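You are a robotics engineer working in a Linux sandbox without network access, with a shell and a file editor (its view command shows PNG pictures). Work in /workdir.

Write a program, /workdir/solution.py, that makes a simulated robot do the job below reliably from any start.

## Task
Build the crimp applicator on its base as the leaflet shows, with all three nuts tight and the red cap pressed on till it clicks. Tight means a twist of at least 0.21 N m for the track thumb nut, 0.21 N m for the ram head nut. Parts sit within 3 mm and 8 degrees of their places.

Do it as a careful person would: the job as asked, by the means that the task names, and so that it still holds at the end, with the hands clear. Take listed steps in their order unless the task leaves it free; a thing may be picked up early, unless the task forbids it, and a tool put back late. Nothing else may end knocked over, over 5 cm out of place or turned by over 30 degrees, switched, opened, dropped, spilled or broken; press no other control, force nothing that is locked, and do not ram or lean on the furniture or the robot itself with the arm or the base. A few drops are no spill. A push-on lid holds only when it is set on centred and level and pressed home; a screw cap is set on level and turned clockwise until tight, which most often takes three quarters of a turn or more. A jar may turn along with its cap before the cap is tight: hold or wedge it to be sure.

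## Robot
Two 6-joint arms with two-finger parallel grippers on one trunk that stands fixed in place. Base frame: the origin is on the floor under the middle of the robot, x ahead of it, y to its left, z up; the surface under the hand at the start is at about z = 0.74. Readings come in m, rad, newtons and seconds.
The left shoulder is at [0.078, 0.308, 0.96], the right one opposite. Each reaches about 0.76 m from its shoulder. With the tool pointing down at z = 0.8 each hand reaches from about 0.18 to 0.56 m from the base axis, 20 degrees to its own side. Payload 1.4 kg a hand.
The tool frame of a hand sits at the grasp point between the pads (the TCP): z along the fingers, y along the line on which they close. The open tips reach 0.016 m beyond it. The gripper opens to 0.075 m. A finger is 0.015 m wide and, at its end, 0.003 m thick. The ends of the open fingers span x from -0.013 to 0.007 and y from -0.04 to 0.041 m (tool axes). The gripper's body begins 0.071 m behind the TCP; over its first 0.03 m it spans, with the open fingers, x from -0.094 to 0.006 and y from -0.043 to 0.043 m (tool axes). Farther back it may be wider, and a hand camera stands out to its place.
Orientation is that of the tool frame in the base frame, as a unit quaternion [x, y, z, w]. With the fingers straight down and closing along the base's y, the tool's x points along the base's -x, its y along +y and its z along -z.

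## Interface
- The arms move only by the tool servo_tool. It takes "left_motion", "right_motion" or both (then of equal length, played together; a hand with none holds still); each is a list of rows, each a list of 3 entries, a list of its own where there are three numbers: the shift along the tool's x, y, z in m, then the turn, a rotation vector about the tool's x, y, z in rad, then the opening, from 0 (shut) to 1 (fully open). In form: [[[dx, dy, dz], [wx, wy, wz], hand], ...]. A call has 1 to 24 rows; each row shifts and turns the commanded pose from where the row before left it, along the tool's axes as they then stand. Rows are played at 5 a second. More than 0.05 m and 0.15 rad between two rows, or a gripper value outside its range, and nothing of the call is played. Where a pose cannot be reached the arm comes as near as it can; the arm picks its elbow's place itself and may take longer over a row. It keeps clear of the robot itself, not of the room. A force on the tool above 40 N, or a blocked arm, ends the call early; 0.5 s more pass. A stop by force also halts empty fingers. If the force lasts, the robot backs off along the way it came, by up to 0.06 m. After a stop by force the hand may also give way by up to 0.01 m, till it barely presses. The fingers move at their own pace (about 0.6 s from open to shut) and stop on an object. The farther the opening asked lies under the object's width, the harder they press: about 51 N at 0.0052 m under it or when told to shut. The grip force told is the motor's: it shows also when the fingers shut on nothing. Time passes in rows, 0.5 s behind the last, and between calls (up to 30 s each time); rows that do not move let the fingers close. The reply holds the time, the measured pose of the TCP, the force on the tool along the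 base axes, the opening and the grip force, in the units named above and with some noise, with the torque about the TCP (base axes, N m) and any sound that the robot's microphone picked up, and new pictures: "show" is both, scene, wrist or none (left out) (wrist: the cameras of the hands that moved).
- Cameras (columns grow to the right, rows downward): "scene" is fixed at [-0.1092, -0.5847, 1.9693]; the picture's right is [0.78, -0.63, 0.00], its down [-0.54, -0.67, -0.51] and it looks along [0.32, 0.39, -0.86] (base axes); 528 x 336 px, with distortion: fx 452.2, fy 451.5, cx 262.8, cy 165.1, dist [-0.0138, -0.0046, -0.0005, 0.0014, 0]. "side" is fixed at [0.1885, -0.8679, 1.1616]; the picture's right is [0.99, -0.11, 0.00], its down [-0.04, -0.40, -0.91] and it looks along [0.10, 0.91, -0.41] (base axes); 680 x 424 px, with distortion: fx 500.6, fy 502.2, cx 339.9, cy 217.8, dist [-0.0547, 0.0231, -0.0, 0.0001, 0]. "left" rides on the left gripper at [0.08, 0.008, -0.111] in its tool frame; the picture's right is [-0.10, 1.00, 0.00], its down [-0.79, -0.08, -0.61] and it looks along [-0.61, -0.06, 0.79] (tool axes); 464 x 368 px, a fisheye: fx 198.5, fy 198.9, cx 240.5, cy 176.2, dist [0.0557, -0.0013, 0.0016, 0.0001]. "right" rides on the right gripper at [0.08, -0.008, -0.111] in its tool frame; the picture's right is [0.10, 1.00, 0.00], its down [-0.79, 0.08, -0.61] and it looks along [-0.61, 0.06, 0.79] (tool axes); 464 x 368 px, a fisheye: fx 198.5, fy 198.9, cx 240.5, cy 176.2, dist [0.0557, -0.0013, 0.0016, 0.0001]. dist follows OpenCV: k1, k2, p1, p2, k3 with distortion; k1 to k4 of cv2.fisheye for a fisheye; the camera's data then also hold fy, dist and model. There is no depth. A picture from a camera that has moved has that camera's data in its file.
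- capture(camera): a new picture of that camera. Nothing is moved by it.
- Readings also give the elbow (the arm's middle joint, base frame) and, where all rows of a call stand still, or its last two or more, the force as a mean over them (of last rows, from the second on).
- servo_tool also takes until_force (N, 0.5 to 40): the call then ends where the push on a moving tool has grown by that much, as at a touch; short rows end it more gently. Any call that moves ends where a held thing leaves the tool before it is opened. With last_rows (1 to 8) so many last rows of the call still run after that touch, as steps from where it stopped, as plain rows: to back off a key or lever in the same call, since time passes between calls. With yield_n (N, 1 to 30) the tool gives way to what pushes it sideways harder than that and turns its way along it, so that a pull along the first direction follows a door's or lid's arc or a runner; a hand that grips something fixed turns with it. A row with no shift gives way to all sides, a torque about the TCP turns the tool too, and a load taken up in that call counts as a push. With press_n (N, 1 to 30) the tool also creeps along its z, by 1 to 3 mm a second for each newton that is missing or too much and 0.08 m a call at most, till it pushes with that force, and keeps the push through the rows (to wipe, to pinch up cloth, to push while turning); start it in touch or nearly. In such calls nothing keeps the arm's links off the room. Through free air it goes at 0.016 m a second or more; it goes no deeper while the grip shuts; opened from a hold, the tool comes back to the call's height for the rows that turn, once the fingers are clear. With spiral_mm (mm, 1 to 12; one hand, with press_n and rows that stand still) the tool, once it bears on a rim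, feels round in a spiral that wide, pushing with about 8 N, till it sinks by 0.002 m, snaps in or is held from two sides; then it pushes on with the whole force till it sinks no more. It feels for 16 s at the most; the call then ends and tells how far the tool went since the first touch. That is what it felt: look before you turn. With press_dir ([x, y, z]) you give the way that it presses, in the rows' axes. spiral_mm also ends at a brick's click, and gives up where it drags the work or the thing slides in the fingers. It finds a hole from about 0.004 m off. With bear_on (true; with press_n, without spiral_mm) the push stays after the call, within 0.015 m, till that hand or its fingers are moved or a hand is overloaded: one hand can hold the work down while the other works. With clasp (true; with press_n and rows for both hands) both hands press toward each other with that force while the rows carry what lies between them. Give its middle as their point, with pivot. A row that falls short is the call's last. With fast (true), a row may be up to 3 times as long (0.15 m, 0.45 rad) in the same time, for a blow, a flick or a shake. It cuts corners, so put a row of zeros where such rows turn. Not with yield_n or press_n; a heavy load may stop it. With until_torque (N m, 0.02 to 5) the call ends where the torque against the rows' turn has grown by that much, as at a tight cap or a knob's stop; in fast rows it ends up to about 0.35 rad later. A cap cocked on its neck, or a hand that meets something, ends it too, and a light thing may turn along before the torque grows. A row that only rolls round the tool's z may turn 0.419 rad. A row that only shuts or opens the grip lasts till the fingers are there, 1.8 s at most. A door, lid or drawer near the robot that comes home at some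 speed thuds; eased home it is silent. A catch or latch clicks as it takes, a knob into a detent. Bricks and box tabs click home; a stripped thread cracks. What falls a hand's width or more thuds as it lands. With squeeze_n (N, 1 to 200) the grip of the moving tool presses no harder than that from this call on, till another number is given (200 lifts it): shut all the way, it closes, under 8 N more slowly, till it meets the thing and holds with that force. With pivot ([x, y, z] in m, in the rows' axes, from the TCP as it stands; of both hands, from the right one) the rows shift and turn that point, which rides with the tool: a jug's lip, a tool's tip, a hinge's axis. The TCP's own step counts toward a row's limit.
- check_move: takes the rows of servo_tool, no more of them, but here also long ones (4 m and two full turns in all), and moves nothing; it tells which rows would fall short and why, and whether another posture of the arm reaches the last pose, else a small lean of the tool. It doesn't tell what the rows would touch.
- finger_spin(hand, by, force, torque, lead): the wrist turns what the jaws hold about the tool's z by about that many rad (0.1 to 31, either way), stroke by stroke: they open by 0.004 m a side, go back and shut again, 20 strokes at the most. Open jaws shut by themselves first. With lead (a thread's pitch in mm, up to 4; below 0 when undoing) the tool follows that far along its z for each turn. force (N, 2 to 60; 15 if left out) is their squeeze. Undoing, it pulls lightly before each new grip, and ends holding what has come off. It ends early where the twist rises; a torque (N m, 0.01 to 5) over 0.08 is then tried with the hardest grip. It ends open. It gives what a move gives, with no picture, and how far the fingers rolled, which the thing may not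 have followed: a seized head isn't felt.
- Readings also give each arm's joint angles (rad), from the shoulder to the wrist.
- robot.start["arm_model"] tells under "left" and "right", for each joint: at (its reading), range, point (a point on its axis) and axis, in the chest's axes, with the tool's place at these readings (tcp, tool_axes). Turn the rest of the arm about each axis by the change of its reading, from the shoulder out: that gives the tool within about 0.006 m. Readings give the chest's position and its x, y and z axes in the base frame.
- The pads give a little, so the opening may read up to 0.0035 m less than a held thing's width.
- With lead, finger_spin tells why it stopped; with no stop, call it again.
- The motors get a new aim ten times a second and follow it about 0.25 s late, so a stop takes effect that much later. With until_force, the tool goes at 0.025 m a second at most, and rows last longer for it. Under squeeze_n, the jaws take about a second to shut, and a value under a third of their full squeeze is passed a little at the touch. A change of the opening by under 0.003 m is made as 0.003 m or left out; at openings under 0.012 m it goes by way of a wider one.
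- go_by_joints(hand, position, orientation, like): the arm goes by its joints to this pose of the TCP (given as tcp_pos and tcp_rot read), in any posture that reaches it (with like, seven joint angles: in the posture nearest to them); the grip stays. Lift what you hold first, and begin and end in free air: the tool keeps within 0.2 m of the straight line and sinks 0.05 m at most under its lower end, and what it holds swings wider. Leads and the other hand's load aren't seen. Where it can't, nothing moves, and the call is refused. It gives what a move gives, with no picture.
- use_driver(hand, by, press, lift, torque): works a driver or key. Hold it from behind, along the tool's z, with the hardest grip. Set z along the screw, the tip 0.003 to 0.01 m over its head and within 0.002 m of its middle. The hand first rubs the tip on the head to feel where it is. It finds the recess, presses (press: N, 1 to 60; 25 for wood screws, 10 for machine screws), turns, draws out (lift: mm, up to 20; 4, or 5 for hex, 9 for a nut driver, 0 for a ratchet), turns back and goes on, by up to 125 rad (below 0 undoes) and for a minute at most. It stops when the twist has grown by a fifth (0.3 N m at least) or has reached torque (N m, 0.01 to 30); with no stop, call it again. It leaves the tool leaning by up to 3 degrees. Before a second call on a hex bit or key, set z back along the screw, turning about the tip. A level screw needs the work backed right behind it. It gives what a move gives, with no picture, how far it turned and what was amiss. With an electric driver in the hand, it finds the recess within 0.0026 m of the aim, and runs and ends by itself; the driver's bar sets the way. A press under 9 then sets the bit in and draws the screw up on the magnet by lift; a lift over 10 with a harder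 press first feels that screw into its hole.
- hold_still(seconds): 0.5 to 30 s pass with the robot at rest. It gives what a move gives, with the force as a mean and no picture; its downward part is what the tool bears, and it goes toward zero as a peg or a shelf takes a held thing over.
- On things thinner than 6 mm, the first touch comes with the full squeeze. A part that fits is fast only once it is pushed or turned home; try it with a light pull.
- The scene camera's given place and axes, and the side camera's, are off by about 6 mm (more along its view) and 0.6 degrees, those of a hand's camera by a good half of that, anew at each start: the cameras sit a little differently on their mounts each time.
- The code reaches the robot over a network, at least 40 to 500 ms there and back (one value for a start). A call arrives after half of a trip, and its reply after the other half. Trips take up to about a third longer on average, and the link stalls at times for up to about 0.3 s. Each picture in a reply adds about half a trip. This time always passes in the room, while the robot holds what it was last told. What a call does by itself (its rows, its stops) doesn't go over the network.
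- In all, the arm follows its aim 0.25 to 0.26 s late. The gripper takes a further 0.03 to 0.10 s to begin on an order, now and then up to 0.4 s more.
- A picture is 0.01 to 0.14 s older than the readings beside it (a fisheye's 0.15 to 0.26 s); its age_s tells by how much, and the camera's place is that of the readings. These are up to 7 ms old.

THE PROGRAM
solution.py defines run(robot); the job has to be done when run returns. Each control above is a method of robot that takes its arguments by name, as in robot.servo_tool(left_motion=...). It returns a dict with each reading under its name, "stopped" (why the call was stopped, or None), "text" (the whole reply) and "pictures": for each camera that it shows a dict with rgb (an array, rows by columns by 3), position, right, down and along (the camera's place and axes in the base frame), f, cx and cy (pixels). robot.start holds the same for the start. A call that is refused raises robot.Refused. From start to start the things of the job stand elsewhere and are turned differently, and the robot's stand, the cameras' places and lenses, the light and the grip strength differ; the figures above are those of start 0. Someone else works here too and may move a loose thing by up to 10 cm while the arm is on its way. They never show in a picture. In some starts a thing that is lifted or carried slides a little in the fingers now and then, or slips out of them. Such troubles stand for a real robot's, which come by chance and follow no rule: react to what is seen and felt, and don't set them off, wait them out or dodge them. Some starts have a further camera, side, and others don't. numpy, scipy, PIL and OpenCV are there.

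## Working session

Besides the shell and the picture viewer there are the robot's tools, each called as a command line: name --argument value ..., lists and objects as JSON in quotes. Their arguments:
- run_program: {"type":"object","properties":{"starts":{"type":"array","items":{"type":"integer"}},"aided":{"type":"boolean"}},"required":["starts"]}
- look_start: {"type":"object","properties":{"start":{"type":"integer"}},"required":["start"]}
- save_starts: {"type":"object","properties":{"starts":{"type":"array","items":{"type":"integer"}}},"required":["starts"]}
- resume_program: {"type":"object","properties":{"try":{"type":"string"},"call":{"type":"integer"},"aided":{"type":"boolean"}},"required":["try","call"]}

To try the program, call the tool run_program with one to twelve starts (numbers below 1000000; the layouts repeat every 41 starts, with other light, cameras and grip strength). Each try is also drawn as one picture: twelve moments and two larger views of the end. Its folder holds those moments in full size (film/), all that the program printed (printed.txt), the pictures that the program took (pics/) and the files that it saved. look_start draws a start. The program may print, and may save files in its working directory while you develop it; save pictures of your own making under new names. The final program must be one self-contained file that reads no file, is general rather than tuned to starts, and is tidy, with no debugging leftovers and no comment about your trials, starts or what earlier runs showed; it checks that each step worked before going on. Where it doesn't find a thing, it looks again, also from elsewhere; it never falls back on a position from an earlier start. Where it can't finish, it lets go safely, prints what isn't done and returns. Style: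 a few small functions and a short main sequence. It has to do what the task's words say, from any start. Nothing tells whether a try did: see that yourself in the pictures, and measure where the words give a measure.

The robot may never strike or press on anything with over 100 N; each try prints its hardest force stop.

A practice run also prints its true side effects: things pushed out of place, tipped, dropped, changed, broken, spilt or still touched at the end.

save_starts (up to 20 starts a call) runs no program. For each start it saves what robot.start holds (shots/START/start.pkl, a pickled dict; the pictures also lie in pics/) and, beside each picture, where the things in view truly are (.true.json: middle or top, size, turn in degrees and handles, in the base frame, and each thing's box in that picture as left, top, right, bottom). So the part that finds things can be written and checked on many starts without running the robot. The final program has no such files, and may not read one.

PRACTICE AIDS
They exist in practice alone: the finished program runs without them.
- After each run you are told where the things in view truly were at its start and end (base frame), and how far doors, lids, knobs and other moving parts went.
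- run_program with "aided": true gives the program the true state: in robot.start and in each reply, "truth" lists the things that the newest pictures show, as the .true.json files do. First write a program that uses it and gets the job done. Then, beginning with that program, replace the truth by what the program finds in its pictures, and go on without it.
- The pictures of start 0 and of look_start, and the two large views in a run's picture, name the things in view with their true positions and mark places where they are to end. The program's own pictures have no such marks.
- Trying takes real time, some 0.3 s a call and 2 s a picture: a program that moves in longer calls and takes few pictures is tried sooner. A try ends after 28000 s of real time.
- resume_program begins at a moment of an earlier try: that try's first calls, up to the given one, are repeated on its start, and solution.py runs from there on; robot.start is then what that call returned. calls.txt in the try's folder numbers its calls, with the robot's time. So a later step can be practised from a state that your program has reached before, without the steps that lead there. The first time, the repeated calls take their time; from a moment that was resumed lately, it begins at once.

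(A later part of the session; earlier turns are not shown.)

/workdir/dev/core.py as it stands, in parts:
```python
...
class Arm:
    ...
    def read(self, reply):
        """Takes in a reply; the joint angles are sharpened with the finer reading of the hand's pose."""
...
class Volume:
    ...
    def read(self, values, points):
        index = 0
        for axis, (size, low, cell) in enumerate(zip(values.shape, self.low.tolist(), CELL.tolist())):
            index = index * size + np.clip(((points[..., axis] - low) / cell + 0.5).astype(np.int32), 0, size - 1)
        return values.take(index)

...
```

run_program --starts '[260,262,263,265,266,267,268,269,270,271,298,302]'

```text
start 260: the program ran to its end; ended at 1657 s after 749 calls; force stops 0; side effects: none; picture: runs/070_start260/film.png
truly, at the start (base frame, m): applicator base middle [0.485, 0.02, 0.778], turned -90.0 degrees; track spacer middle [0.304, 0.264, 0.756], turned -154.0 degrees; drag washer middle [0.395, 0.26, 0.752], turned -90.0 degrees; track spacer middle [0.379, 0.181, 0.756], turned 143.0 degrees; drag washer middle [0.383, 0.224, 0.752], turned -169.0 degrees; feed track middle [0.34, 0.355, 0.753], turned -90.0 degrees; strip guide middle [0.41, 0.355, 0.752], turned -90.0 degrees; pivot bush middle [0.527, 0.26, 0.754], turned -90.0 degrees; feed lever middle [0.47, 0.356, 0.753], turned -90.0 degrees; applicator ram middle [0.486, -0.175, 0.8], turned -90.0 degrees; wire anvil middle [0.459, -0.138, 0.761], turned 174.0 degrees; wire crimper middle [0.527, -0.265, 0.779], turned -90.0 degrees; insulation anvil middle [0.281, -0.354, 0.753], turned -176.0 degrees; insulation crimper middle [0.527, -0.335, 0.779], turned -90.0 degrees; wire dial middle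 [0.294, -0.157, 0.751], turned -57.0 degrees; insulation dial middle [0.373, -0.222, 0.753], turned 47.0 degrees
truly, at the end (base frame, m): applicator base middle [0.485, 0.02, 0.778], turned -90.0 degrees; track spacer middle [0.469, 0.1, 0.766], turned -85.0 degrees; drag washer middle [0.47, 0.1, 0.794], turned -69.0 degrees; track spacer middle [0.47, 0.04, 0.766], turned 96.0 degrees; drag washer middle [0.47, 0.04, 0.794], turned -63.0 degrees; feed track middle [0.469, 0.059, 0.779], turned -90.0 degrees; strip guide middle [0.47, 0.071, 0.786], turned 90.0 degrees; pivot bush middle [0.52, 0.09, 0.764], turned 75.0 degrees; feed lever middle [0.522, 0.063, 0.775], turned -90.0 degrees; applicator ram middle [0.489, -0.03, 0.824], turned -90.0 degrees; wire anvil middle [0.482, -0.03, 0.773], turned -90.0 degrees; wire crimper middle [0.482, -0.03, 0.827], turned -90.0 degrees; insulation anvil middle [0.46, -0.03, 0.773], turned -90.0 degrees; insulation crimper middle [0.46, -0.029, 0.826], turned -90.0 degrees; wire dial middle [0.516, -0.029, 0.847], turned 87.0 degrees; insulation dial middle [0.516, -0.029, 0.857], turned 102.0 degrees
done

start 262: the program ran to its end; ended at 1889 s after 798 calls; force stops 0; side effects: none; picture: runs/070_start262/film.png
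truly, at the start (base frame, m): applicator base middle [0.485, -0.08, 0.778], turned -90.0 degrees; track spacer middle [0.29, 0.173, 0.748], turned -167.0 degrees; drag washer middle [0.395, 0.16, 0.752], turned -90.0 degrees; track spacer middle [0.567, 0.217, 0.756], turned -32.0 degrees; drag washer middle [0.3, 0.069, 0.75], turned -39.0 degrees; feed track middle [0.34, 0.255, 0.753], turned -90.0 degrees; strip guide middle [0.41, 0.255, 0.752], turned -90.0 degrees; pivot bush middle [0.589, 0.033, 0.746], turned 126.0 degrees; feed lever middle [0.451, 0.088, 0.753], turned -62.0 degrees; applicator ram middle [0.462, -0.232, 0.763], turned -86.0 degrees; wire anvil middle [0.455, -0.365, 0.763], turned -90.0 degrees; wire crimper middle [0.527, -0.365, 0.779], turned -90.0 degrees; insulation anvil middle [0.39, -0.489, 0.761], turned 76.0 degrees; insulation crimper middle [0.527, -0.435, 0.779], turned -90.0 degrees; wire dial middle [0.312, -0.288, 0.753], turned 107.0 degrees; insulation dial middle [0.344, -0.364, 0.753], turned -89.0 degrees
truly, at the end (base frame, m): applicator base middle [0.485, -0.08, 0.778], turned -90.0 degrees; track spacer middle [0.47, 0.0, 0.766], turned 60.0 degrees; drag washer middle [0.47, 0.001, 0.794], turned 90.0 degrees; track spacer middle [0.47, -0.06, 0.766], turned -69.0 degrees; drag washer middle [0.47, -0.06, 0.794], turned 30.0 degrees; feed track middle [0.469, -0.04, 0.779], turned -90.0 degrees; strip guide middle [0.47, -0.029, 0.786], turned -90.0 degrees; pivot bush middle [0.521, -0.01, 0.764], turned 118.0 degrees; feed lever middle [0.521, -0.036, 0.775], turned -90.0 degrees; applicator ram middle [0.489, -0.13, 0.824], turned -90.0 degrees; wire anvil middle [0.482, -0.13, 0.773], turned -90.0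 degrees; wire crimper middle [0.481, -0.13, 0.827], turned 90.0 degrees; insulation anvil middle [0.46, -0.13, 0.773], turned -90.0 degrees; insulation crimper middle [0.459, -0.13, 0.826], turned -90.0 degrees; wire dial middle [0.516, -0.13, 0.847], turned 178.0 degrees; insulation dial middle [0.516, -0.13, 0.857], turned 115.0 degrees
ram: stopped in row 4 (right hand): the held thing left the tool; the commanded pose is now the measured one
done

start 263: the program ran to its end; ended at 1826 s after 833 calls; force stops 0; side effects: none; picture: runs/070_start263/film.png
truly, at the start (base frame, m): applicator base middle [0.485, -0.08, 0.778], turned -90.0 degrees; track spacer middle [0.289, 0.21, 0.748], turned -82.0 degrees; drag washer middle [0.409, 0.17, 0.752], turned -75.0 degrees; track spacer middle [0.35, 0.135, 0.756], turned -36.0 degrees; drag washer middle [0.29, 0.103, 0.748], turned -161.0 degrees; feed track middle [0.341, 0.26, 0.753], turned -90.0 degrees; strip guide middle [0.411, 0.26, 0.752], turned -90.0 degrees; pivot bush middle [0.527, 0.164, 0.754], turned -90.0 degrees; feed lever middle [0.491, 0.276, 0.753], turned 35.0 degrees; applicator ram middle [0.443, -0.205, 0.757], turned -111.0 degrees; wire anvil middle [0.419, -0.354, 0.761], turned 154.0 degrees; wire crimper middle [0.527, -0.365, 0.779], turned -90.0 degrees; insulation anvil middle [0.363, -0.416, 0.761], turned -72.0 degrees; insulation crimper middle [0.527, -0.435, 0.779], turned -90.0 degrees; wire dial middle [0.321, -0.348, 0.753], turned 136.0 degrees; insulation dial middle [0.439, -0.298, 0.753], turned 161.0 degrees
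truly, at the end (base frame, m): applicator base middle [0.485, -0.08, 0.778], turned -90.0 degrees; track spacer middle [0.47, 0.0, 0.766], turned 134.0 degrees; drag washer middle [0.47, 0.0, 0.794], turned -125.0 degrees; track spacer middle [0.47, -0.061, 0.766], turned -59.0 degrees; drag washer middle [0.47, -0.061, 0.794], turned -9.0 degrees; feed track middle [0.469, -0.04, 0.779], turned -90.0 degrees; strip guide middle [0.47, -0.029, 0.786], turned -90.0 degrees; pivot bush middle [0.522, -0.01, 0.764], turned -126.0 degrees; feed lever middle [0.521, -0.037, 0.775], turned -90.0 degrees; applicator ram middle [0.49, -0.129, 0.824], turned -91.0 degrees; wire anvil middle [0.482, -0.13, 0.773], turned 90.0 degrees; wire crimper middle [0.482, -0.129, 0.827], turned 89.0 degrees; insulation anvil middle [0.46, -0.13, 0.773], turned 89.0 degrees; insulation crimper middle [0.46, -0.128, 0.827], turned -91.0 degrees; wire dial middle [0.517, -0.13, 0.847], turned 78.0 degrees; insulation dial middle [0.517, -0.13, 0.857], turned 136.0 degrees
strip guide: the strip guide is not where it was
done

start 265: the program ran to its end; ended at 1650 s after 750 calls; force stops 0; side effects: none; picture: runs/070_start265/film.png
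truly, at the start (base frame, m): applicator base middle [0.485, -0.03, 0.778], turned -90.0 degrees; track spacer middle [0.335, 0.205, 0.756], turned -90.0 degrees; drag washer middle [0.412, 0.205, 0.752], turned 159.0 degrees; track spacer middle [0.329, 0.173, 0.756], turned 11.0 degrees; drag washer middle [0.346, 0.116, 0.752], turned 54.0 degrees; feed track middle [0.341, 0.3, 0.753], turned -90.0 degrees; strip guide middle [0.411, 0.3, 0.752], turned -90.0 degrees; pivot bush middle [0.527, 0.205, 0.754], turned -90.0 degrees; feed lever middle [0.502, 0.295, 0.753], turned 76.0 degrees; applicator ram middle [0.312, -0.274, 0.76], turned 70.0 degrees; wire anvil middle [0.47, -0.27, 0.761], turned 179.0 degrees; wire crimper middle [0.527, -0.315, 0.779], turned -90.0 degrees; insulation anvil middle [0.339, -0.459, 0.753], turned 31.0 degrees; insulation crimper middle [0.527, -0.385, 0.779], turned -90.0 degrees; wire dial middle [0.294, -0.203, 0.751], turned 103.0 degrees; insulation dial middle [0.363, -0.21, 0.753], turned 63.0 degrees
truly, at the end (base frame, m): applicator base middle [0.485, -0.03, 0.778], turned -90.0 degrees; track spacer middle [0.47, 0.05, 0.766], turned -132.0 degrees; drag washer middle [0.47, -0.01, 0.794], turned 101.0 degrees; track spacer middle [0.47, -0.01, 0.766], turned -152.0 degrees; drag washer middle [0.47, 0.05, 0.794], turned 19.0 degrees; feed track middle [0.469, 0.01, 0.779], turned -90.0 degrees; strip guide middle [0.47, 0.02, 0.786], turned -90.0 degrees; pivot bush middle [0.521, 0.04, 0.764], turned -115.0 degrees; feed lever middle [0.521, 0.014, 0.775], turned -90.0 degrees; applicator ram middle [0.49, -0.08, 0.824], turned -90.0 degrees; wire anvil middle [0.482, -0.08, 0.773], turned 89.0 degrees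; wire crimper middle [0.481, -0.08, 0.827], turned -90.0 degrees; insulation anvil middle [0.46, -0.08, 0.773], turned 90.0 degrees; insulation crimper middle [0.459, -0.08, 0.826], turned -90.0 degrees; wire dial middle [0.516, -0.079, 0.847], turned -19.0 degrees; insulation dial middle [0.516, -0.079, 0.857], turned -116.0 degrees
done

start 266: the program ran to its end; ended at 1818 s after 803 calls; force stops 0; side effects: none; picture: runs/070_start266/film.png
truly, at the start (base frame, m): applicator base middle [0.485, -0.03, 0.778], turned -90.0 degrees; track spacer middle [0.291, 0.197, 0.752], turned 132.0 degrees; drag washer middle [0.395, 0.21, 0.752], turned -90.0 degrees; track spacer middle [0.507, 0.145, 0.756], turned -36.0 degrees; drag washer middle [0.52, 0.267, 0.752], turned 7.0 degrees; feed track middle [0.34, 0.305, 0.753], turned -90.0 degrees; strip guide middle [0.41, 0.305, 0.752], turned -90.0 degrees; pivot bush middle [0.527, 0.21, 0.754], turned -90.0 degrees; feed lever middle [0.447, 0.389, 0.749], turned -180.0 degrees; applicator ram middle [0.405, -0.219, 0.761], turned 155.0 degrees; wire anvil middle [0.416, -0.303, 0.761], turned 10.0 degrees; wire crimper middle [0.527, -0.315, 0.779], turned -90.0 degrees; insulation anvil middle [0.366, -0.458, 0.753], turned 145.0 degrees; insulation crimper middle [0.527, -0.385, 0.779], turned -90.0 degrees; wire dial middle [0.295, -0.31, 0.752], turned 77.0 degrees; insulation dial middle [0.356, -0.278, 0.753], turned -163.0 degrees
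truly, at the end (base frame, m): applicator base middle [0.485, -0.03, 0.778], turned -90.0 degrees; track spacer middle [0.47, -0.01, 0.766], turned 120.0 degrees; drag washer middle [0.47, 0.05, 0.794], turned -85.0 degrees; track spacer middle [0.469, 0.05, 0.766], turned -48.0 degrees; drag washer middle [0.47, -0.01, 0.794], turned -36.0 degrees; feed track middle [0.469, 0.01, 0.779], turned -90.0 degrees; strip guide middle [0.469, 0.021, 0.786], turned 90.0 degrees; pivot bush middle [0.521, 0.04, 0.764], turned -126.0 degrees; feed lever middle [0.52, 0.013, 0.775], turned -90.0 degrees; applicator ram middle [0.49, -0.08, 0.824], turned -90.0 degrees; wire anvil middle [0.482, -0.08, 0.773], turned 90.0 degrees; wire crimper middle [0.482, -0.08, 0.827], turned -90.0 degrees; insulation anvil middle [0.46, -0.08, 0.773], turned -90.0 degrees; insulation crimper middle [0.46, -0.08, 0.827], turned -90.0 degrees; wire dial middle [0.516, -0.079, 0.847], turned -27.0 degrees; insulation dial middle [0.516, -0.079, 0.857], turned -108.0 degrees
done

start 267: the program ran to its end; ended at 2310 s after 1015 calls; force stops 0; side effects: none; picture: runs/070_start267/film.png
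truly, at the start (base frame, m): applicator base middle [0.535, -0.03, 0.778], turned -90.0 degrees; track spacer middle [0.408, 0.206, 0.756], turned 179.0 degrees; drag washer middle [0.506, 0.254, 0.752], turned -176.0 degrees; track spacer middle [0.418, 0.171, 0.756], turned -74.0 degrees; drag washer middle [0.487, 0.116, 0.75], turned 176.0 degrees; feed track middle [0.39, 0.305, 0.753], turned -90.0 degrees; strip guide middle [0.46, 0.305, 0.752], turned -90.0 degrees; pivot bush middle [0.577, 0.21, 0.754], turned -90.0 degrees; feed lever middle [0.59, 0.272, 0.753], turned -131.0 degrees; applicator ram middle [0.536, -0.225, 0.8], turned -90.0 degrees; wire anvil middle [0.442, -0.236, 0.761], turned 74.0 degrees; wire crimper middle [0.577, -0.315, 0.779], turned -90.0 degrees; insulation anvil middle [0.337, -0.343, 0.753], turned -46.0 degrees; insulation crimper middle [0.577, -0.385, 0.779], turned -90.0 degrees; wire dial middle [0.358, -0.23, 0.753], turned -13.0 degrees; insulation dial middle [0.452, -0.191, 0.753], turned -157.0 degrees
truly, at the end (base frame, m): applicator base middle [0.535, -0.03, 0.778], turned -90.0 degrees; track spacer middle [0.519, 0.05, 0.766], turned -141.0 degrees; drag washer middle [0.519, 0.05, 0.794], turned -169.0 degrees; track spacer middle [0.52, -0.011, 0.766], turned -96.0 degrees; drag washer middle [0.52, -0.01, 0.794], turned -146.0 degrees; feed track middle [0.519, 0.009, 0.779], turned -90.0 degrees; strip guide middle [0.52, 0.021, 0.786], turned 90.0 degrees; pivot bush middle [0.572, 0.04, 0.764], turned -69.0 degrees; feed lever middle [0.571, 0.013, 0.775], turned -90.0 degrees; applicator ram middle [0.54, -0.08, 0.824], turned -90.0 degrees; wire anvil middle [0.532, -0.08, 0.773], turned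 90.0 degrees; wire crimper middle [0.531, -0.08, 0.827], turned -90.0 degrees; insulation anvil middle [0.51, -0.08, 0.773], turned 90.0 degrees; insulation crimper middle [0.509, -0.08, 0.826], turned -89.0 degrees; wire dial middle [0.566, -0.08, 0.847], turned -97.0 degrees; insulation dial middle [0.566, -0.079, 0.857], turned 45.0 degrees
insulation crimper: stopped in row 6 (right hand): the held thing left the tool; the commanded pose is now the measured one
head nut: the head nut is not where it was
head nut: the head nut is not where it was
done

start 268: the program ran to its end; ended at 2048 s after 824 calls; force stops 0; side effects: none; picture: runs/070_start268/film.png
truly, at the start (base frame, m): applicator base middle [0.485, -0.08, 0.778], turned -90.0 degrees; track spacer middle [0.287, 0.204, 0.748], turned -2.0 degrees; drag washer middle [0.406, 0.177, 0.752], turned 26.0 degrees; track spacer middle [0.314, 0.127, 0.756], turned 88.0 degrees; drag washer middle [0.37, 0.065, 0.749], turned -31.0 degrees; feed track middle [0.34, 0.255, 0.753], turned -90.0 degrees; strip guide middle [0.41, 0.255, 0.752], turned -90.0 degrees; pivot bush middle [0.598, 0.035, 0.746], turned 28.0 degrees; feed lever middle [0.458, 0.096, 0.753], turned -162.0 degrees; applicator ram middle [0.31, -0.247, 0.761], turned -169.0 degrees; wire anvil middle [0.496, -0.332, 0.761], turned 83.0 degrees; wire crimper middle [0.527, -0.365, 0.779], turned -90.0 degrees; insulation anvil middle [0.424, -0.387, 0.761], turned -108.0 degrees; insulation crimper middle [0.527, -0.435, 0.779], turned -90.0 degrees; wire dial middle [0.402, -0.246, 0.753], turned 177.0 degrees; insulation dial middle [0.303, -0.367, 0.753], turned 135.0 degrees
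truly, at the end (base frame, m): applicator base middle [0.485, -0.08, 0.778], turned -90.0 degrees; track spacer middle [0.469, 0.0, 0.766], turned 68.0 degrees; drag washer middle [0.471, 0.0, 0.794], turned 49.0 degrees; track spacer middle [0.471, -0.06, 0.766], turned 18.0 degrees; drag washer middle [0.47, -0.06, 0.794], turned -170.0 degrees; feed track middle [0.47, -0.04, 0.779], turned -91.0 degrees; strip guide middle [0.47, -0.029, 0.786], turned -91.0 degrees; pivot bush middle [0.521, -0.01, 0.764], turned 24.0 degrees; feed lever middle [0.521, -0.037, 0.775], turned -90.0 degrees; applicator ram middle [0.49, -0.129, 0.824], turned -91.0 degrees; wire anvil middle [0.482, -0.13, 0.773], turned 90.0 degrees; wire crimper middle [0.481, -0.129, 0.827], turned 90.0 degrees; insulation anvil middle [0.46, -0.13, 0.773], turned 90.0 degrees; insulation crimper middle [0.46, -0.129, 0.827], turned -91.0 degrees; wire dial middle [0.517, -0.13, 0.847], turned 102.0 degrees; insulation dial middle [0.516, -0.129, 0.857], turned 12.0 degrees
insulation anvil: the insulation anvil is not under the hand
drag washer: stopped in row 4 (left hand): the held thing left the tool; the commanded pose is now the measured one
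done

start 269: the program ran to its end; ended at 1914 s after 832 calls; force stops 0; side effects: none; picture: runs/070_start269/film.png
truly, at the start (base frame, m): applicator base middle [0.485, 0.07, 0.778], turned -90.0 degrees; track spacer middle [0.339, 0.321, 0.756], turned 4.0 degrees; drag washer middle [0.403, 0.322, 0.752], turned 73.0 degrees; track spacer middle [0.51, 0.363, 0.756], turned 59.0 degrees; drag washer middle [0.421, 0.227, 0.752], turned -107.0 degrees; feed track middle [0.34, 0.405, 0.753], turned -90.0 degrees; strip guide middle [0.41, 0.405, 0.752], turned -90.0 degrees; pivot bush middle [0.527, 0.31, 0.754], turned -90.0 degrees; feed lever middle [0.507, 0.448, 0.753], turned 133.0 degrees; applicator ram middle [0.331, -0.121, 0.761], turned -132.0 degrees; wire anvil middle [0.418, -0.147, 0.761], turned 127.0 degrees; wire crimper middle [0.527, -0.215, 0.779], turned -90.0 degrees; insulation anvil middle [0.308, -0.371, 0.744], turned 178.0 degrees; insulation crimper middle [0.527, -0.285, 0.779], turned -90.0 degrees; wire dial middle [0.384, -0.07, 0.75], turned -160.0 degrees; insulation dial middle [0.305, -0.18, 0.753], turned -131.0 degrees
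truly, at the end (base frame, m): applicator base middle [0.485, 0.07, 0.778], turned -90.0 degrees; track spacer middle [0.469, 0.09, 0.766], turned -36.0 degrees; drag washer middle [0.469, 0.09, 0.794], turned 21.0 degrees; track spacer middle [0.469, 0.15, 0.766], turned 25.0 degrees; drag washer middle [0.469, 0.15, 0.794], turned 84.0 degrees; feed track middle [0.47, 0.11, 0.779], turned -90.0 degrees; strip guide middle [0.47, 0.121, 0.786], turned 90.0 degrees; pivot bush middle [0.521, 0.14, 0.764], turned 69.0 degrees; feed lever middle [0.521, 0.113, 0.775], turned -90.0 degrees; applicator ram middle [0.49, 0.021, 0.824], turned -92.0 degrees; wire anvil middle [0.482, 0.02, 0.773], turned 89.0 degrees; wire crimper middle [0.481, 0.021, 0.827], turned -91.0 degrees; insulation anvil middle [0.46, 0.02, 0.773], turned -90.0 degrees; insulation crimper middle [0.459, 0.022, 0.827], turned -92.0 degrees; wire dial middle [0.516, 0.021, 0.847], turned 110.0 degrees; insulation dial middle [0.516, 0.021, 0.857], turned 34.0 degrees
done

start 270: the program ran to its end; ended at 2122 s after 860 calls; force stops 0; side effects: none; picture: runs/070_start270/film.png
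truly, at the start (base frame, m): applicator base middle [0.485, -0.08, 0.778], turned -90.0 degrees; track spacer middle [0.291, 0.227, 0.752], turned -11.0 degrees; drag washer middle [0.401, 0.179, 0.752], turned -146.0 degrees; track spacer middle [0.505, 0.243, 0.756], turned 75.0 degrees; drag washer middle [0.411, 0.062, 0.748], turned -116.0 degrees; feed track middle [0.34, 0.255, 0.753], turned -90.0 degrees; strip guide middle [0.41, 0.255, 0.752], turned -90.0 degrees; pivot bush middle [0.601, 0.038, 0.746], turned 139.0 degrees; feed lever middle [0.57, 0.228, 0.753], turned -142.0 degrees; applicator ram middle [0.486, -0.275, 0.8], turned -90.0 degrees; wire anvil middle [0.421, -0.34, 0.761], turned 152.0 degrees; wire crimper middle [0.527, -0.365, 0.779], turned -90.0 degrees; insulation anvil middle [0.286, -0.411, 0.753], turned -86.0 degrees; insulation crimper middle [0.527, -0.435, 0.779], turned -90.0 degrees; wire dial middle [0.362, -0.251, 0.753], turned -151.0 degrees; insulation dial middle [0.322, -0.325, 0.753], turned -132.0 degrees
truly, at the end (base frame, m): applicator base middle [0.485, -0.08, 0.778], turned -90.0 degrees; track spacer middle [0.47, -0.06, 0.766], turned 161.0 degrees; drag washer middle [0.47, 0.0, 0.794], turned 30.0 degrees; track spacer middle [0.47, 0.0, 0.766], turned -133.0 degrees; drag washer middle [0.47, -0.06, 0.794], turned 97.0 degrees; feed track middle [0.469, -0.04, 0.779], turned -90.0 degrees; strip guide middle [0.47, -0.029, 0.786], turned -90.0 degrees; pivot bush middle [0.521, -0.01, 0.764], turned 132.0 degrees; feed lever middle [0.521, -0.037, 0.775], turned -90.0 degrees; applicator ram middle [0.49, -0.13, 0.824], turned -90.0 degrees; wire anvil middle [0.482, -0.13, 0.773], turned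 90.0 degrees; wire crimper middle [0.482, -0.129, 0.827], turned 90.0 degrees; insulation anvil middle [0.46, -0.13, 0.773], turned 90.0 degrees; insulation crimper middle [0.46, -0.13, 0.826], turned -90.0 degrees; wire dial middle [0.516, -0.13, 0.847], turned -88.0 degrees; insulation dial middle [0.516, -0.13, 0.857], turned 130.0 degrees
track spacer: the track spacer is not under the hand
track spacer: the track spacer is not under the hand
done

start 271: the program ran to its end; ended at 1827 s after 845 calls; force stops 0; side effects: none; picture: runs/070_start271/film.png
truly, at the start (base frame, m): applicator base middle [0.535, -0.08, 0.778], turned -90.0 degrees; track spacer middle [0.336, 0.236, 0.748], turned 87.0 degrees; drag washer middle [0.461, 0.142, 0.752], turned 37.0 degrees; track spacer middle [0.565, 0.169, 0.756], turned 178.0 degrees; drag washer middle [0.573, 0.065, 0.749], turned 68.0 degrees; feed track middle [0.39, 0.255, 0.753], turned -90.0 degrees; strip guide middle [0.46, 0.255, 0.752], turned -90.0 degrees; pivot bush middle [0.63, -0.028, 0.746], turned 13.0 degrees; feed lever middle [0.541, 0.274, 0.753], turned 26.0 degrees; applicator ram middle [0.536, -0.275, 0.8], turned -90.0 degrees; wire anvil middle [0.477, -0.336, 0.761], turned -90.0 degrees; wire crimper middle [0.577, -0.365, 0.779], turned -90.0 degrees; insulation anvil middle [0.379, -0.467, 0.761], turned 81.0 degrees; insulation crimper middle [0.577, -0.435, 0.779], turned -90.0 degrees; wire dial middle [0.354, -0.342, 0.753], turned -63.0 degrees; insulation dial middle [0.502, -0.22, 0.75], turned 56.0 degrees
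truly, at the end (base frame, m): applicator base middle [0.535, -0.08, 0.778], turned -90.0 degrees; track spacer middle [0.52, 0.001, 0.766], turned -72.0 degrees; drag washer middle [0.52, 0.001, 0.794], turned -9.0 degrees; track spacer middle [0.52, -0.06, 0.766], turned 135.0 degrees; drag washer middle [0.52, -0.06, 0.794], turned 102.0 degrees; feed track middle [0.519, -0.041, 0.779], turned -90.0 degrees; strip guide middle [0.52, -0.029, 0.786], turned -90.0 degrees; pivot bush middle [0.572, -0.01, 0.764], turned 69.0 degrees; feed lever middle [0.571, -0.037, 0.775], turned -90.0 degrees; applicator ram middle [0.54, -0.129, 0.824], turned -92.0 degrees; wire anvil middle [0.532, -0.13, 0.773], turned -90.0 degrees; wire crimper middle [0.532, -0.129, 0.827], turned -91.0 degrees; insulation anvil middle [0.51, -0.13, 0.773], turned -90.0 degrees; insulation crimper middle [0.51, -0.128, 0.827], turned -91.0 degrees; wire dial middle [0.567, -0.129, 0.847], turned -133.0 degrees; insulation dial middle [0.567, -0.129, 0.857], turned -80.0 degrees
feed lever: the base is not where it was
done

start 298: the program ran to its end; ended at 1978 s after 808 calls; force stops 0; side effects: none; picture: runs/070_start298/film.png
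truly, at the start (base frame, m): applicator base middle [0.425, 0.031, 0.778], turned -92.0 degrees; track spacer middle [0.285, 0.26, 0.756], turned -90.0 degrees; drag washer middle [0.345, 0.26, 0.752], turned -90.0 degrees; track spacer middle [0.24, 0.236, 0.752], turned 97.0 degrees; drag washer middle [0.345, 0.2, 0.752], turned -90.0 degrees; feed track middle [0.29, 0.355, 0.753], turned -90.0 degrees; strip guide middle [0.36, 0.355, 0.752], turned -90.0 degrees; pivot bush middle [0.477, 0.26, 0.754], turned -90.0 degrees; feed lever middle [0.464, 0.315, 0.753], turned 176.0 degrees; applicator ram middle [0.409, -0.194, 0.765], turned -90.0 degrees; wire anvil middle [0.356, -0.242, 0.761], turned 53.0 degrees; wire crimper middle [0.477, -0.265, 0.779], turned -90.0 degrees; insulation anvil middle [0.253, -0.328, 0.761], turned -173.0 degrees; insulation crimper middle [0.477, -0.335, 0.779], turned -90.0 degrees; wire dial middle [0.315, -0.179, 0.753], turned -49.0 degrees; insulation dial middle [0.308, -0.271, 0.753], turned -79.0 degrees
truly, at the end (base frame, m): applicator base middle [0.425, 0.031, 0.778], turned -92.0 degrees; track spacer middle [0.412, 0.111, 0.766], turned -28.0 degrees; drag washer middle [0.412, 0.112, 0.794], turned -40.0 degrees; track spacer middle [0.41, 0.051, 0.766], turned -83.0 degrees; drag washer middle [0.41, 0.051, 0.794], turned 144.0 degrees; feed track middle [0.411, 0.071, 0.779], turned -92.0 degrees; strip guide middle [0.411, 0.082, 0.786], turned 88.0 degrees; pivot bush middle [0.463, 0.099, 0.764], turned -108.0 degrees; feed lever middle [0.462, 0.073, 0.775], turned -92.0 degrees; applicator ram middle [0.427, -0.019, 0.824], turned -93.0 degrees; wire anvil middle [0.42, -0.019, 0.773], turned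 89.0 degrees; wire crimper middle [0.419, -0.019, 0.827], turned -92.0 degrees; insulation anvil middle [0.397, -0.019, 0.773], turned -92.0 degrees; insulation crimper middle [0.398, -0.018, 0.827], turned -93.0 degrees; wire dial middle [0.454, -0.02, 0.847], turned -147.0 degrees; insulation dial middle [0.454, -0.02, 0.857], turned -38.0 degrees
ram: the ram has moved
head nut: the head nut is not under the hand
done

start 302: the program ran to its end; ended at 2312 s after 1010 calls; force stops 0; side effects: none; picture: runs/070_start302/film.png
truly, at the start (base frame, m): applicator base middle [0.585, 0.02, 0.778], turned -90.0 degrees; track spacer middle [0.387, 0.354, 0.748], turned 52.0 degrees; drag washer middle [0.495, 0.26, 0.752], turned -90.0 degrees; track spacer middle [0.417, 0.176, 0.756], turned -17.0 degrees; drag washer middle [0.498, 0.22, 0.752], turned 47.0 degrees; feed track middle [0.44, 0.355, 0.753], turned -90.0 degrees; strip guide middle [0.51, 0.355, 0.752], turned -90.0 degrees; pivot bush middle [0.738, 0.09, 0.746], turned 162.0 degrees; feed lever middle [0.609, 0.392, 0.753], turned -142.0 degrees; applicator ram middle [0.586, -0.175, 0.8], turned -90.0 degrees; wire anvil middle [0.434, -0.212, 0.761], turned 26.0 degrees; wire crimper middle [0.627, -0.265, 0.779], turned -90.0 degrees; insulation anvil middle [0.476, -0.415, 0.749], turned 69.0 degrees; insulation crimper middle [0.627, -0.335, 0.779], turned -90.0 degrees; wire dial middle [0.471, -0.155, 0.753], turned -121.0 degrees; insulation dial middle [0.493, -0.228, 0.753], turned 67.0 degrees
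truly, at the end (base frame, m): applicator base middle [0.585, 0.02, 0.778], turned -90.0 degrees; track spacer middle [0.57, 0.101, 0.766], turned 52.0 degrees; drag washer middle [0.57, 0.101, 0.794], turned 45.0 degrees; track spacer middle [0.569, 0.04, 0.766], turned 27.0 degrees; drag washer middle [0.571, 0.04, 0.794], turned 80.0 degrees; feed track middle [0.569, 0.06, 0.779], turned -90.0 degrees; strip guide middle [0.57, 0.071, 0.786], turned 90.0 degrees; pivot bush middle [0.62, 0.09, 0.764], turned -148.0 degrees; feed lever middle [0.621, 0.063, 0.775], turned -91.0 degrees; applicator ram middle [0.59, -0.029, 0.824], turned -91.0 degrees; wire anvil middle [0.582, -0.03, 0.773], turned 90.0 degrees; wire crimper middle [0.582, -0.029, 0.827], turned -92.0 degrees; insulation anvil middle [0.56, -0.029, 0.773], turned 91.0 degrees; insulation crimper middle [0.56, -0.029, 0.827], turned -91.0 degrees; wire dial middle [0.617, -0.03, 0.847], turned -155.0 degrees; insulation dial middle [0.617, -0.029, 0.857], turned 123.0 degrees
pivot bush: stopped in row 6 (left hand): the held thing left the tool; the commanded pose is now the measured one
done
```

```bash
cd /workdir && cat > dev/ends2.py <<'E'
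import sys,glob
from PIL import Image, ImageDraw
fs=sorted(glob.glob(f'/workdir/runs/{sys.argv[1]}_start*/film.png'))
im=Image.open(fs[0]); print(im.size, len(fs))
E
python dev/ends2.py 070; cat dev/ends.py; grep -B14 -A12 "TROUBLE the base is not" runs/070_start271/log.txt | cut -c1-200;  awk '/STEP 19 /{f=1} /screw/{if(f)exit} f{print}' runs/070_start267/log.txt | cut -c1-230
```

```text
(1280, 1000) 12
"""Montage of the last views of each try of a batch: the last left-hand picture, the last right-hand one, the last film frame."""
import sys, glob, json, re, numpy as np, cv2
from PIL import Image, ImageDraw
batch = sys.argv[1]
dirs = sorted(glob.glob(f"/workdir/runs/{batch}_start*"))
def red_centre(im):
    a = np.asarray(im).astype(float)
    return a
num = lambda p: int(re.findall(r"(\d+)_(?:right|left)", p)[0])
for half in range(0, len(dirs), 4):
    sheet = Image.new("RGB", (4 * 400, 3 * 330))
    for i, d in enumerate(dirs[half:half + 4]):
        last = Image.open(sorted(glob.glob(d + "/film/11_*.png"))[0]).convert("RGB")
        right = max(glob.glob(d + "/pics/*_right.png"), key=num)
        left = max(glob.glob(d + "/pics/*_left.png"), key=num)
        for j, (p, box) in enumerate(((left, (100, 30, 380, 261)), (right, (100, 30, 380, 261)))):
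            im = Image.open(p).convert("RGB").crop(box).resize((400, 330), Image.LANCZOS)
            ImageDraw.Draw(im).text((3, 3), d[-3:] + " " + p.split("/")[-1], fill="yellow")
            sheet.paste(im, (400 * i, 330 * j))
        sheet.paste(last.crop((220, 100, 440, 282)).resize((400, 330), Image.LANCZOS), (400 * i, 660))
    sheet.save(f"/workdir/v/ends_{batch}_{half // 4}.png")
 470 plan feed lever share 0.0 lean 6 8.0 [('left', 2, 3, 135.0, 0, [0.57, -0.04, 0.77], [0.1, 0.0, 1.0])]
 476   hover 0.53 like 0.82 79 [ 0.94  1.79  0.54 -0.1   0.17 -0.1 ]
 477    reach [-0.31 -2.65 -1.55  0.16 -0.05  0.25] [-2.6 -0.4  1.8]
 478    reach [-0.84 -1.74 -0.65  0.25 -0.28 -0.02] [ 0.  -2.4  3.1]
 479   shut [-0.95 -1.45 -0.58  0.15 -0.32 -0.04] width 19.0 of 20.0
 481   held 0.51 like 0.76 60 [-0.22 -0.1  -0.27  0.07  0.25 -0.32]
 482   lifted [-4.25  0.55 30.12  0.12  1.23  0.07] [ 0.1  0.  -2.7] w 19.0
 482   ends 1.29 1.08 62
 486   base first 0.26 0.26 0.26
 486   base 0.26 518 [-0.75 -1.17 -0.6  -0.27 -0.11 -0.02]
 487   slid? 0.36/0.60 0.39/0.58 [ 0.27  0.03 -1.28  0.08 -0.67 -0.09]
 487   held 0.36 like 0.60 61 [-0.38  0.02 -0.06 -0.03 -0.78  0.06]
 489   base first 0.23 0.23 0.23
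 489   base 0.23 450 [-1.25 -2.01 -0.17 -0.14  0.01 -0.13]
 489 TROUBLE the base is not where it was 
 489 STEP 3 feed lever attempt 1
 496 search 0.2737883424942988 0.35809529894025366 749 [ 0.54 -0.08  0.74]
 498   slid? 0.57/0.73 0.57/0.72 [ 1.53  0.17  0.54 -0.35 -2.53 -0.01]
 498   held 0.57 like 0.73 74 [ 1.23  0.1   1.   -0.33 -2.53  0.11]
 502   base first 0.29 0.29 0.29
 502   base 0.29 532 [ 0.92 -1.33  0.51 -0.47 -0.45  0.33]
 503   slid? 0.40/0.66 0.43/0.64 [ 0.49  0.15 -1.34  0.17 -0.65  0.13]
 503   held 0.4 like 0.66 74 [ 0.01  0.12 -0.3   0.17 -0.46  0.09]
 505   base first 0.27 0.27 0.27
 505   base 0.27 493 [ 0.01 -1.21  0.15 -0.75 -0.21  0.19]
 505   slid? 0.40/0.76 0.47/0.74 [ 0.97  0.05 -2.46 -0.02 -0.28 -0.06]
 505   held 0.4 like 0.76 75 [-0.13 -0.19 -0.25  0.15 -0.11  0.07]
1522 STEP 19 head nut attempt 0
1531   choices 56 [(0.85, 0.22, 0.44, 'L', 47), (0.83, 0.21, 0.44, 'L', 48), (0.83, 0.21, 0.43, 'L', 47), (0.83, 0.21, 0.43, 'L', 47)]
1531   examined head nut 0.22 like 0.44 235 moved 3.4 True 
1532 TROUBLE the head nut is not where it was 
1532 STEP 19 head nut attempt 1
1538 search 0.3586779601896374 0.4245450568921638 297 [ 0.54 -0.04  0.74]
1550 board 0.7339112240906152 [ 0.12  0.26 -0.   -0.   -0.   -0.02]
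1566 board 0.4915637367041811 [-0.34 -0.47  0.01 -0.01  0.01  0.09]
1571 parts head nut 0.59 [-78,-431] t44
1597 parts head nut 0.66 [-80,-430] t17
1607   choices 57 [(0.93, 0.32, 0.47, 'f', 54), (0.92, 0.33, 0.46, 'f', 53), (0.92, 0.33, 0.46, 'f', 53), (0.92, 0.32, 0.46, 'f', 54)]
1607   examined head nut 0.32 like 0.47 237 moved 3.3 False 
1607 TROUBLE the head nut is not where it was 
1607 STEP 19 head nut attempt 2
1614 search 0.38576871633604964 0.4441640753495066 304 [ 0.54 -0.04  0.74]
1626 board 0.7267837265118806 [ 0.04 -0.28  0.    0.    0.    0.01]
1642 board 0.49251493305162386 [ 0.03 -0.08 -0.01  0.   -0.01 -0.01]
1645 parts head nut 0.58 [-79,-430] t20
1672 parts head nut 0.64 [-81,-430] t5
1683   choices 56 [(1.21, 0.42, 0.68, 'f', 52), (1.21, 0.43, 0.67, 'f', 52), (1.2, 0.42, 0.66, 'f', 52), (1.2, 0.33, 0.61, 'L', 47)]
1683   examined head nut 0.42 like 0.68 199 moved 2.8 False 
1685 plan head nut share 0.0 lean 0 3.2 [('right', 0, 1, 37.5, 0, [0.57, -0.09, 0.86], [0.0, 0.0, 1.0])]
1688   hover 0.29 like 0.69 104 [-0.09 -0.44 -0.76  1.17 -0.43 -0.54]
1689    reach [ 1.6   1.85  1.4  -0.12 -0.12  0.2 ] [ 0.  -0.4  1.1]
1690    reach [-0.25  1.27  1.02 -0.23  0.14  0.15] [-2.3  0.6  0.6]
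1690   shut [-0.08  0.34  0.63 -0.24  0.13  0.05] width 26.4 of 27.5
1692   slid? 0.38/0.67 0.41/0.66 [-0.88  0.29 -3.04  0.01 -5.24  0.1 ]
1692   held 0.38 like 0.67 85 [-1.08  0.28 -0.75  0.16 -1.52  0.14]
1693   lifted [-0.07 -0.54 34.27  0.02  0.04 -0.05] [ 0.5  0.  -2.5] w 26.4
1701   base 0.44 159 [ 0.18 -1.63 -0.15 -0.48  0.09  0.04]
1701   ram 0.58 28 [-0.29  0.04  0.07 -0.05 -0.33  0.08]
1701   slid? 0.30/0.95 0.45/0.85 [ 1.66  0.   -2.42 -0.02  0.11 -0.04]
1701   held 0.3 like 0.95 81 [ 1.38  0.16  1.55 -0.33  1.85 -0.27]
1704   peck aim [-0.03 -0.    0.  ] got [ 0.56 -2.01 -0.08] h -2.3 F [-1.1 -1.1  3.8]
1708   peck aim [-0.03 -0.    0.  ] got [ 1.15 -1.08 -0.05] h -2.4 F [-2.4 -0.4  3.7]
1712   peck aim [-0.18  0.13  0.  ] got [1.84 0.61 0.03] h -6.6 F [2.1 0.  4.7]
```

```bash
cd /workdir && cat src/d_vision.py; python - <<'E'
import glob,re,numpy as np
rows=[]
for f in sorted(glob.glob('/workdir/runs/0[67][0-9]_start*/log.txt')):
    s=[float(m.group(1)) for m in re.finditer(r'  base (\d\S*) (\d+) ',open(f).read()) if int(m.group(2))>100]
    t=[float(m.group(1)) for m in re.finditer(r'search (\S+) ',open(f).read())]
    if len(s)>10: rows.append((min(s),np.percentile(s,10),np.median(s),min(t,default=1),f.split('/')[3]))
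for r in sorted(rows)[:14]: print(np.round(r[:4],2),r[4])
print(len(rows))
E
```

```text
# ---------------------------------------------------------------- pictures and edge fitting

VIEW_ERROR = spread(0.3, 0.1)
PIXEL_ERROR = 0.6
MEDIUM, WIDE = (4, 3, 3, 2, 2, 1.5, 1.5, 1.5), (7, 6, 5, 4, 3, 3, 2, 2, 1.5, 1.5, 1.5)


def sample(image, pixels):
    flat = pixels.astype(np.float32).reshape(len(pixels), -1, 2)
    return cv2.remap(image, flat, None, cv2.INTER_LINEAR).reshape(pixels.shape[:-1] + image.shape[2:])


def camera_pose(picture):
    u, _, v = np.linalg.svd(np.array([picture["right"], picture["down"], picture["along"]], float).T)
    return pose(picture["position"], u @ v)


class View:
    """A fisheye picture, the camera's pose, and the things that ride in front of it."""

    def __init__(self, picture, at, riders=()):
        self.image = cv2.GaussianBlur(picture["rgb"].astype(np.float32), (0, 0), 0.6)
        self.focal, self.centre = np.array([picture["f"], picture["fy"]]), np.array([picture["cx"], picture["cy"]])
        self.lens = np.r_[np.ravel(picture["dist"])[::-1], 1]
        self.at, self.riders = at, list(riders)

    @property
    def eye(self):
        return self.at[:3, 3]

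    def moved(self, at, riders=()):
        view = copy.copy(self)
        view.at, view.riders = at, list(riders)
        return view

    def project(self, points):
        local = (points - self.eye) @ self.at[:3, :3]
        radius = np.hypot(local[..., 0], local[..., 1]) + 1e-12
        angle = np.arctan2(radius, local[..., 2])
        return local[..., :2] * (angle * np.polyval(self.lens, angle ** 2) / radius)[..., None] * self.focal + self.centre

    def rays(self, pixels):
        offsets, angles = (pixels - self.centre) / self.focal, np.linspace(0, 1.6, 200)
        angle = np.interp(norm(offsets), angles * np.polyval(self.lens, angles ** 2), angles)[..., None]
        return np.concatenate([unit(offsets) * np.sin(angle), np.cos(angle)], -1) @ self.at[:3, :3].T

    def depths(self, things):
        """For each pixel, how far it is to the nearest of the things or riders; 0 outside the picture."""
        pixels = np.dstack(np.meshgrid(*[np.arange(0.5, size, 2) for size in self.image.shape[1::-1]]))
        rays, depths = self.rays(pixels), self.within(pixels) * np.float32(1)
        for shape, at in [*things, *self.riders]:
            for planes, corners in zip(shape.planes @ inverse(at), shape.corners):
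                ways = unit(carry(at, corners) - self.eye)
                middle = unit(ways.mean(0))
                some = rays @ middle > (ways @ middle).min() - 0.02
                entries = ray_entries(self.eye, self.eye + rays[some], planes[None], -1.5 * MM)[0]
                depths[some] = np.minimum(depths[some], entries)
        return cv2.erode(cv2.resize(depths, None, fx=2, fy=2, interpolation=cv2.INTER_NEAREST), np.ones((3, 3)))

    def within(self, pixels, rim=4):
        size = np.array(self.image.shape[1::-1]) - 1
        return (norm(pixels - self.centre) < 1.1 * self.focal[0] - rim) & ((pixels > rim) & (pixels < size - rim)).all(-1)

    def visible(self, shape, at, others=()):
        """The shape's edge points and tangents that this view shows, in the shape's frame."""
        points, tangents = shape.outline(carry(inverse(at), self.eye))
        placed = carry(at, points)
        shown = self.within(self.project(placed))
        shown &= np.abs(np.sum(tangents @ at[:3, :3].T * unit(placed - self.eye), 1)) < 0.95
        shown[shown] = ~hidden(self.eye, placed[shown], placed_planes([(shape, at)]))
        others = [thing for thing in others if self.may_hide(thing, shape, at)]
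        riders = [thing for thing in self.riders if thing[0] is not shape]
        for things, slack in ((others, 0.25 * MM), (riders, -0.4 * MM)):
            shown[shown] = ~hidden(self.eye, placed[shown], placed_planes(things), slack)
        return points[shown], tangents[shown]

    def may_hide(self, thing, shape, at):
        rays = [carry(place, each.bounds.mean(0)) - self.eye for each, place in (thing, (shape, at))]
        radii = [norm(np.ptp(each.bounds, axis=0)) / 2 for each in (thing[0], shape)]
        return angle_between(*rays) < np.arcsin(np.minimum(radii / norm(np.array(rays)), 1)).sum()

    def edge_frames(self, points, tangents):
        pixels = self.project(points)
        along = unit(self.project(points + 1e-4 * tangents) - pixels)
        return pixels, along, np.c_[-along[:, 1], along[:, 0]]

    def match(self, points, tangents, reach):
        """For each edge point: its pixel, normal, the way to the picture's edge along it, and a weight."""
        pixels, along, normals = self.edge_frames(points, tangents)
        offsets = np.arange(-np.ceil(2 * reach) - 2, np.ceil(2 * reach) + 2.1) / 2
        grid = (pixels[:, None, None] + offsets[:, None, None] * normals[:, None, None]
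                + np.array([-1.0, 0, 1])[:, None] * along[:, None, None])
        profile = sample(self.image, grid).mean(2)
        slope, offsets = norm(profile[:, 2:] - profile[:, :-2]) / np.sqrt(3), offsets[1:-1]
        inner = slope[:, 1:-1]
        merit = ((inner >= slope[:, 2:]) & (inner > slope[:, :-2])) * np.minimum(inner, 12 + 0.2 * inner)
        merit = merit * np.exp(-0.5 * (offsets[1:-1] / (0.7 * reach)) ** 2)
        rows, best = np.arange(len(points)), merit.argmax(1) + 1
        before, peak, after = slope[rows, best - 1], slope[rows, best], slope[rows, best + 1]
        found = merit.max(1) > 0
        ways = found * (offsets[best] + 0.25 * (before - after) / np.minimum(before - 2 * peak + after, -1e-6))
        return pixels, normals, ways, found * peak ** 2 / (peak ** 2 + 36) / (1 + (ways / (0.25 * reach)) ** 2)

    def agreement(self, points, tangents):
        """For each edge point: from -1 to 1, how well the picture's shades run along the edge, however faint."""
        pixels, along, normals = self.edge_frames(points, tangents)
        steps = np.array([-1.0, 0, 1])[:, None]
        grid = pixels[:, None, None] + steps[:, None] * normals[:, None, None] + steps * along[:, None, None]
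        patch = sample(self.image, grid)
        across, lengthwise = (norm(np.diff(side[:, ::2], axis=1).mean((1, 2))) for side in (patch, patch.swapaxes(1, 2)))
        slope = np.hypot(across, lengthwise) + 1e-6
        return (across ** 2 - lengthwise ** 2) / (slope * (slope + 3.5))

    def pull(self, points, tangents, origin, reach):
        """The normal equations for nudging edge points onto the picture's edges, and their weights."""
        pixels, normals, ways, weights = self.match(points, tangents, reach)
        moved = self.project(points + 1e-5 * np.eye(3)[:, None]) - pixels
        rates = np.sum(moved * normals, -1).T / 1e-5
        rates = np.c_[rates, np.cross(points - origin, rates)]
        weighted = rates.T * weights / PIXEL_ERROR ** 2
        return weighted @ rates, weighted @ ways, weights

    @cached_property
    def gradient(self):
        grey = cv2.GaussianBlur(self.image, (0, 0), 1.0).mean(2)
        return np.dstack([cv2.Sobel(grey, -1, 1, 0), cv2.Sobel(grey, -1, 0, 1)]) / 8

    def alignment(self, points, tangents, steps):
        """For each step across the picture: how well the edge points, moved by it, lie along the picture's edges."""
        pixels, along, normals = self.edge_frames(points, tangents)
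        slopes = sample(self.gradient, pixels[:, None] + steps)
        across, lengthwise = (np.abs(slopes @ way[:, :, None].astype(np.float32))[..., 0] for way in (normals, along))
        return ((across - lengthwise) / (np.hypot(across, lengthwise) + 3)).mean(0)

    def slid(self, shape, at, radius, others=(), twists=(-2, 0, 2)):
        """The pose, slid and turned across the picture to where its edges agree best."""
        points, tangents = self.visible(shape, at, others)
        if len(points) < 10:
            return at
        points, tangents = points[::1 + len(points) // 250], tangents[::1 + len(points) // 250]
        centre = carry(at, points.mean(0))
        steps = np.stack(np.meshgrid(*[np.arange(-radius, radius + 1.0)] * 2), -1).reshape(-1, 2)
        rates = (self.project(centre + 1e-4 * np.eye(3)) - self.project(centre)).T / 1e-4
        choices = []
        for twist in twists:
            turned = nudged(pose(centre), np.r_[0, 0, 0, unit(centre - self.eye) * twist * DEG]) @ pose(-centre) @ at
            scores = self.alignment(carry(turned, points), tangents @ turned[:3, :3].T, steps)
            choices.append((scores.max(), pose(np.linalg.pinv(rates) @ steps[scores.argmax()]) @ turned))
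        return max(choices, key=lambda choice: choice[0])[1]


@dataclass
class Fit:
    at: np.ndarray
    information: np.ndarray
    support: float   # how sharply the pictures show the edges in their places, from 0 to 1
    likeness: float  # how well the edges run as those of the pictures do, up to 1
    count: int

    @property
    def merit(self):
        return self.support + self.likeness


def fit(shape, guess, views, doubt, others=(), reaches=MEDIUM, start=None, view_error=VIEW_ERROR):
    """The pose that puts the shape's edges on those of the pictures; each camera may be a little off."""
    prior = np.diag(doubt ** -2.0) if doubt.ndim == 1 else doubt
    at = guess if start is None else start
    seen_at, edges = [at] * len(views), [None] * len(views)
    for number, reach in enumerate(reaches):
        total, pull, parts, weights = np.zeros((6, 6)), prior @ gap(guess, at), {}, [np.zeros(0)]
        for i, view in enumerate(views):
            if number % 3 == 0:
                edges[i] = view.visible(shape, seen_at[i], others)
            points, tangents = edges[i]
            if len(points) > 3:
                stiffness, force, weight = view.pull(carry(seen_at[i], points), tangents @ seen_at[i][:3, :3].T,
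                                                     seen_at[i][:3, 3], reach)
                steps = swayed(at, view.at, view_error)
                error = steps @ steps.T
                give, apart = inverse(np.eye(6) + stiffness @ error), gap(seen_at[i], at)
                total += give @ stiffness
                pull += give @ (force + stiffness @ apart)
                parts[i] = error @ give, stiffness, force + stiffness @ apart
                weights.append(weight)
        step = np.linalg.solve(total + prior, pull)
        at = nudged(at, step)
        seen_at = [nudged(at, parts[i][0] @ (parts[i][2] - parts[i][1] @ step)) if i in parts else at
                   for i in range(len(views))]
    weights = np.concatenate(weights)
    likeness = sum(views[i].agreement(carry(seen_at[i], edges[i][0]), edges[i][1] @ seen_at[i][:3, :3].T).sum()
                   for i in parts)
    return Fit(at, total, *np.array([weights.sum(), likeness]) / max(len(weights), 1), len(weights))


def best_fit(shape, guess, views, steps, others, tries=6, view_error=VIEW_ERROR):
    """The best of several fits that start round about the guess, which may be off by the given steps."""
    prior, starts = inverse(steps @ steps.T), np.random.default_rng(0).normal(size=(tries, 6)) @ steps.T
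    starts[0] = 0
    fits = [fit(shape, guess, views, prior, others, MEDIUM, nudged(guess, start), view_error) for start in starts]
    return max(fits, key=lambda found: found.support - 0.004 * gap(found.at, guess) @ prior @ gap(found.at, guess))
[0.23 0.28 0.42 0.27] 070_start271
[0.27 0.29 0.35 0.31] 061_start214
[0.28 0.32 0.4  0.29] 065_start223
[0.28 0.32 0.46 0.33] 061_start210
[0.28 0.33 0.44 0.33] 069_start285
[0.29 0.32 0.39 0.34] 067_start234
[0.29 0.32 0.39 0.34] 067_start239
[0.29 0.33 0.42 0.36] 069_start264
[0.29 0.35 0.41 0.34] 070_start298
[0.3  0.33 0.38 0.36] 070_start267
[0.3  0.34 0.41 0.36] 069_start252
[0.3  0.34 0.42 0.33] 069_start257
[0.3  0.34 0.44 0.35] 065_start225
[0.3  0.34 0.42 0.36] 061_start216
66
```

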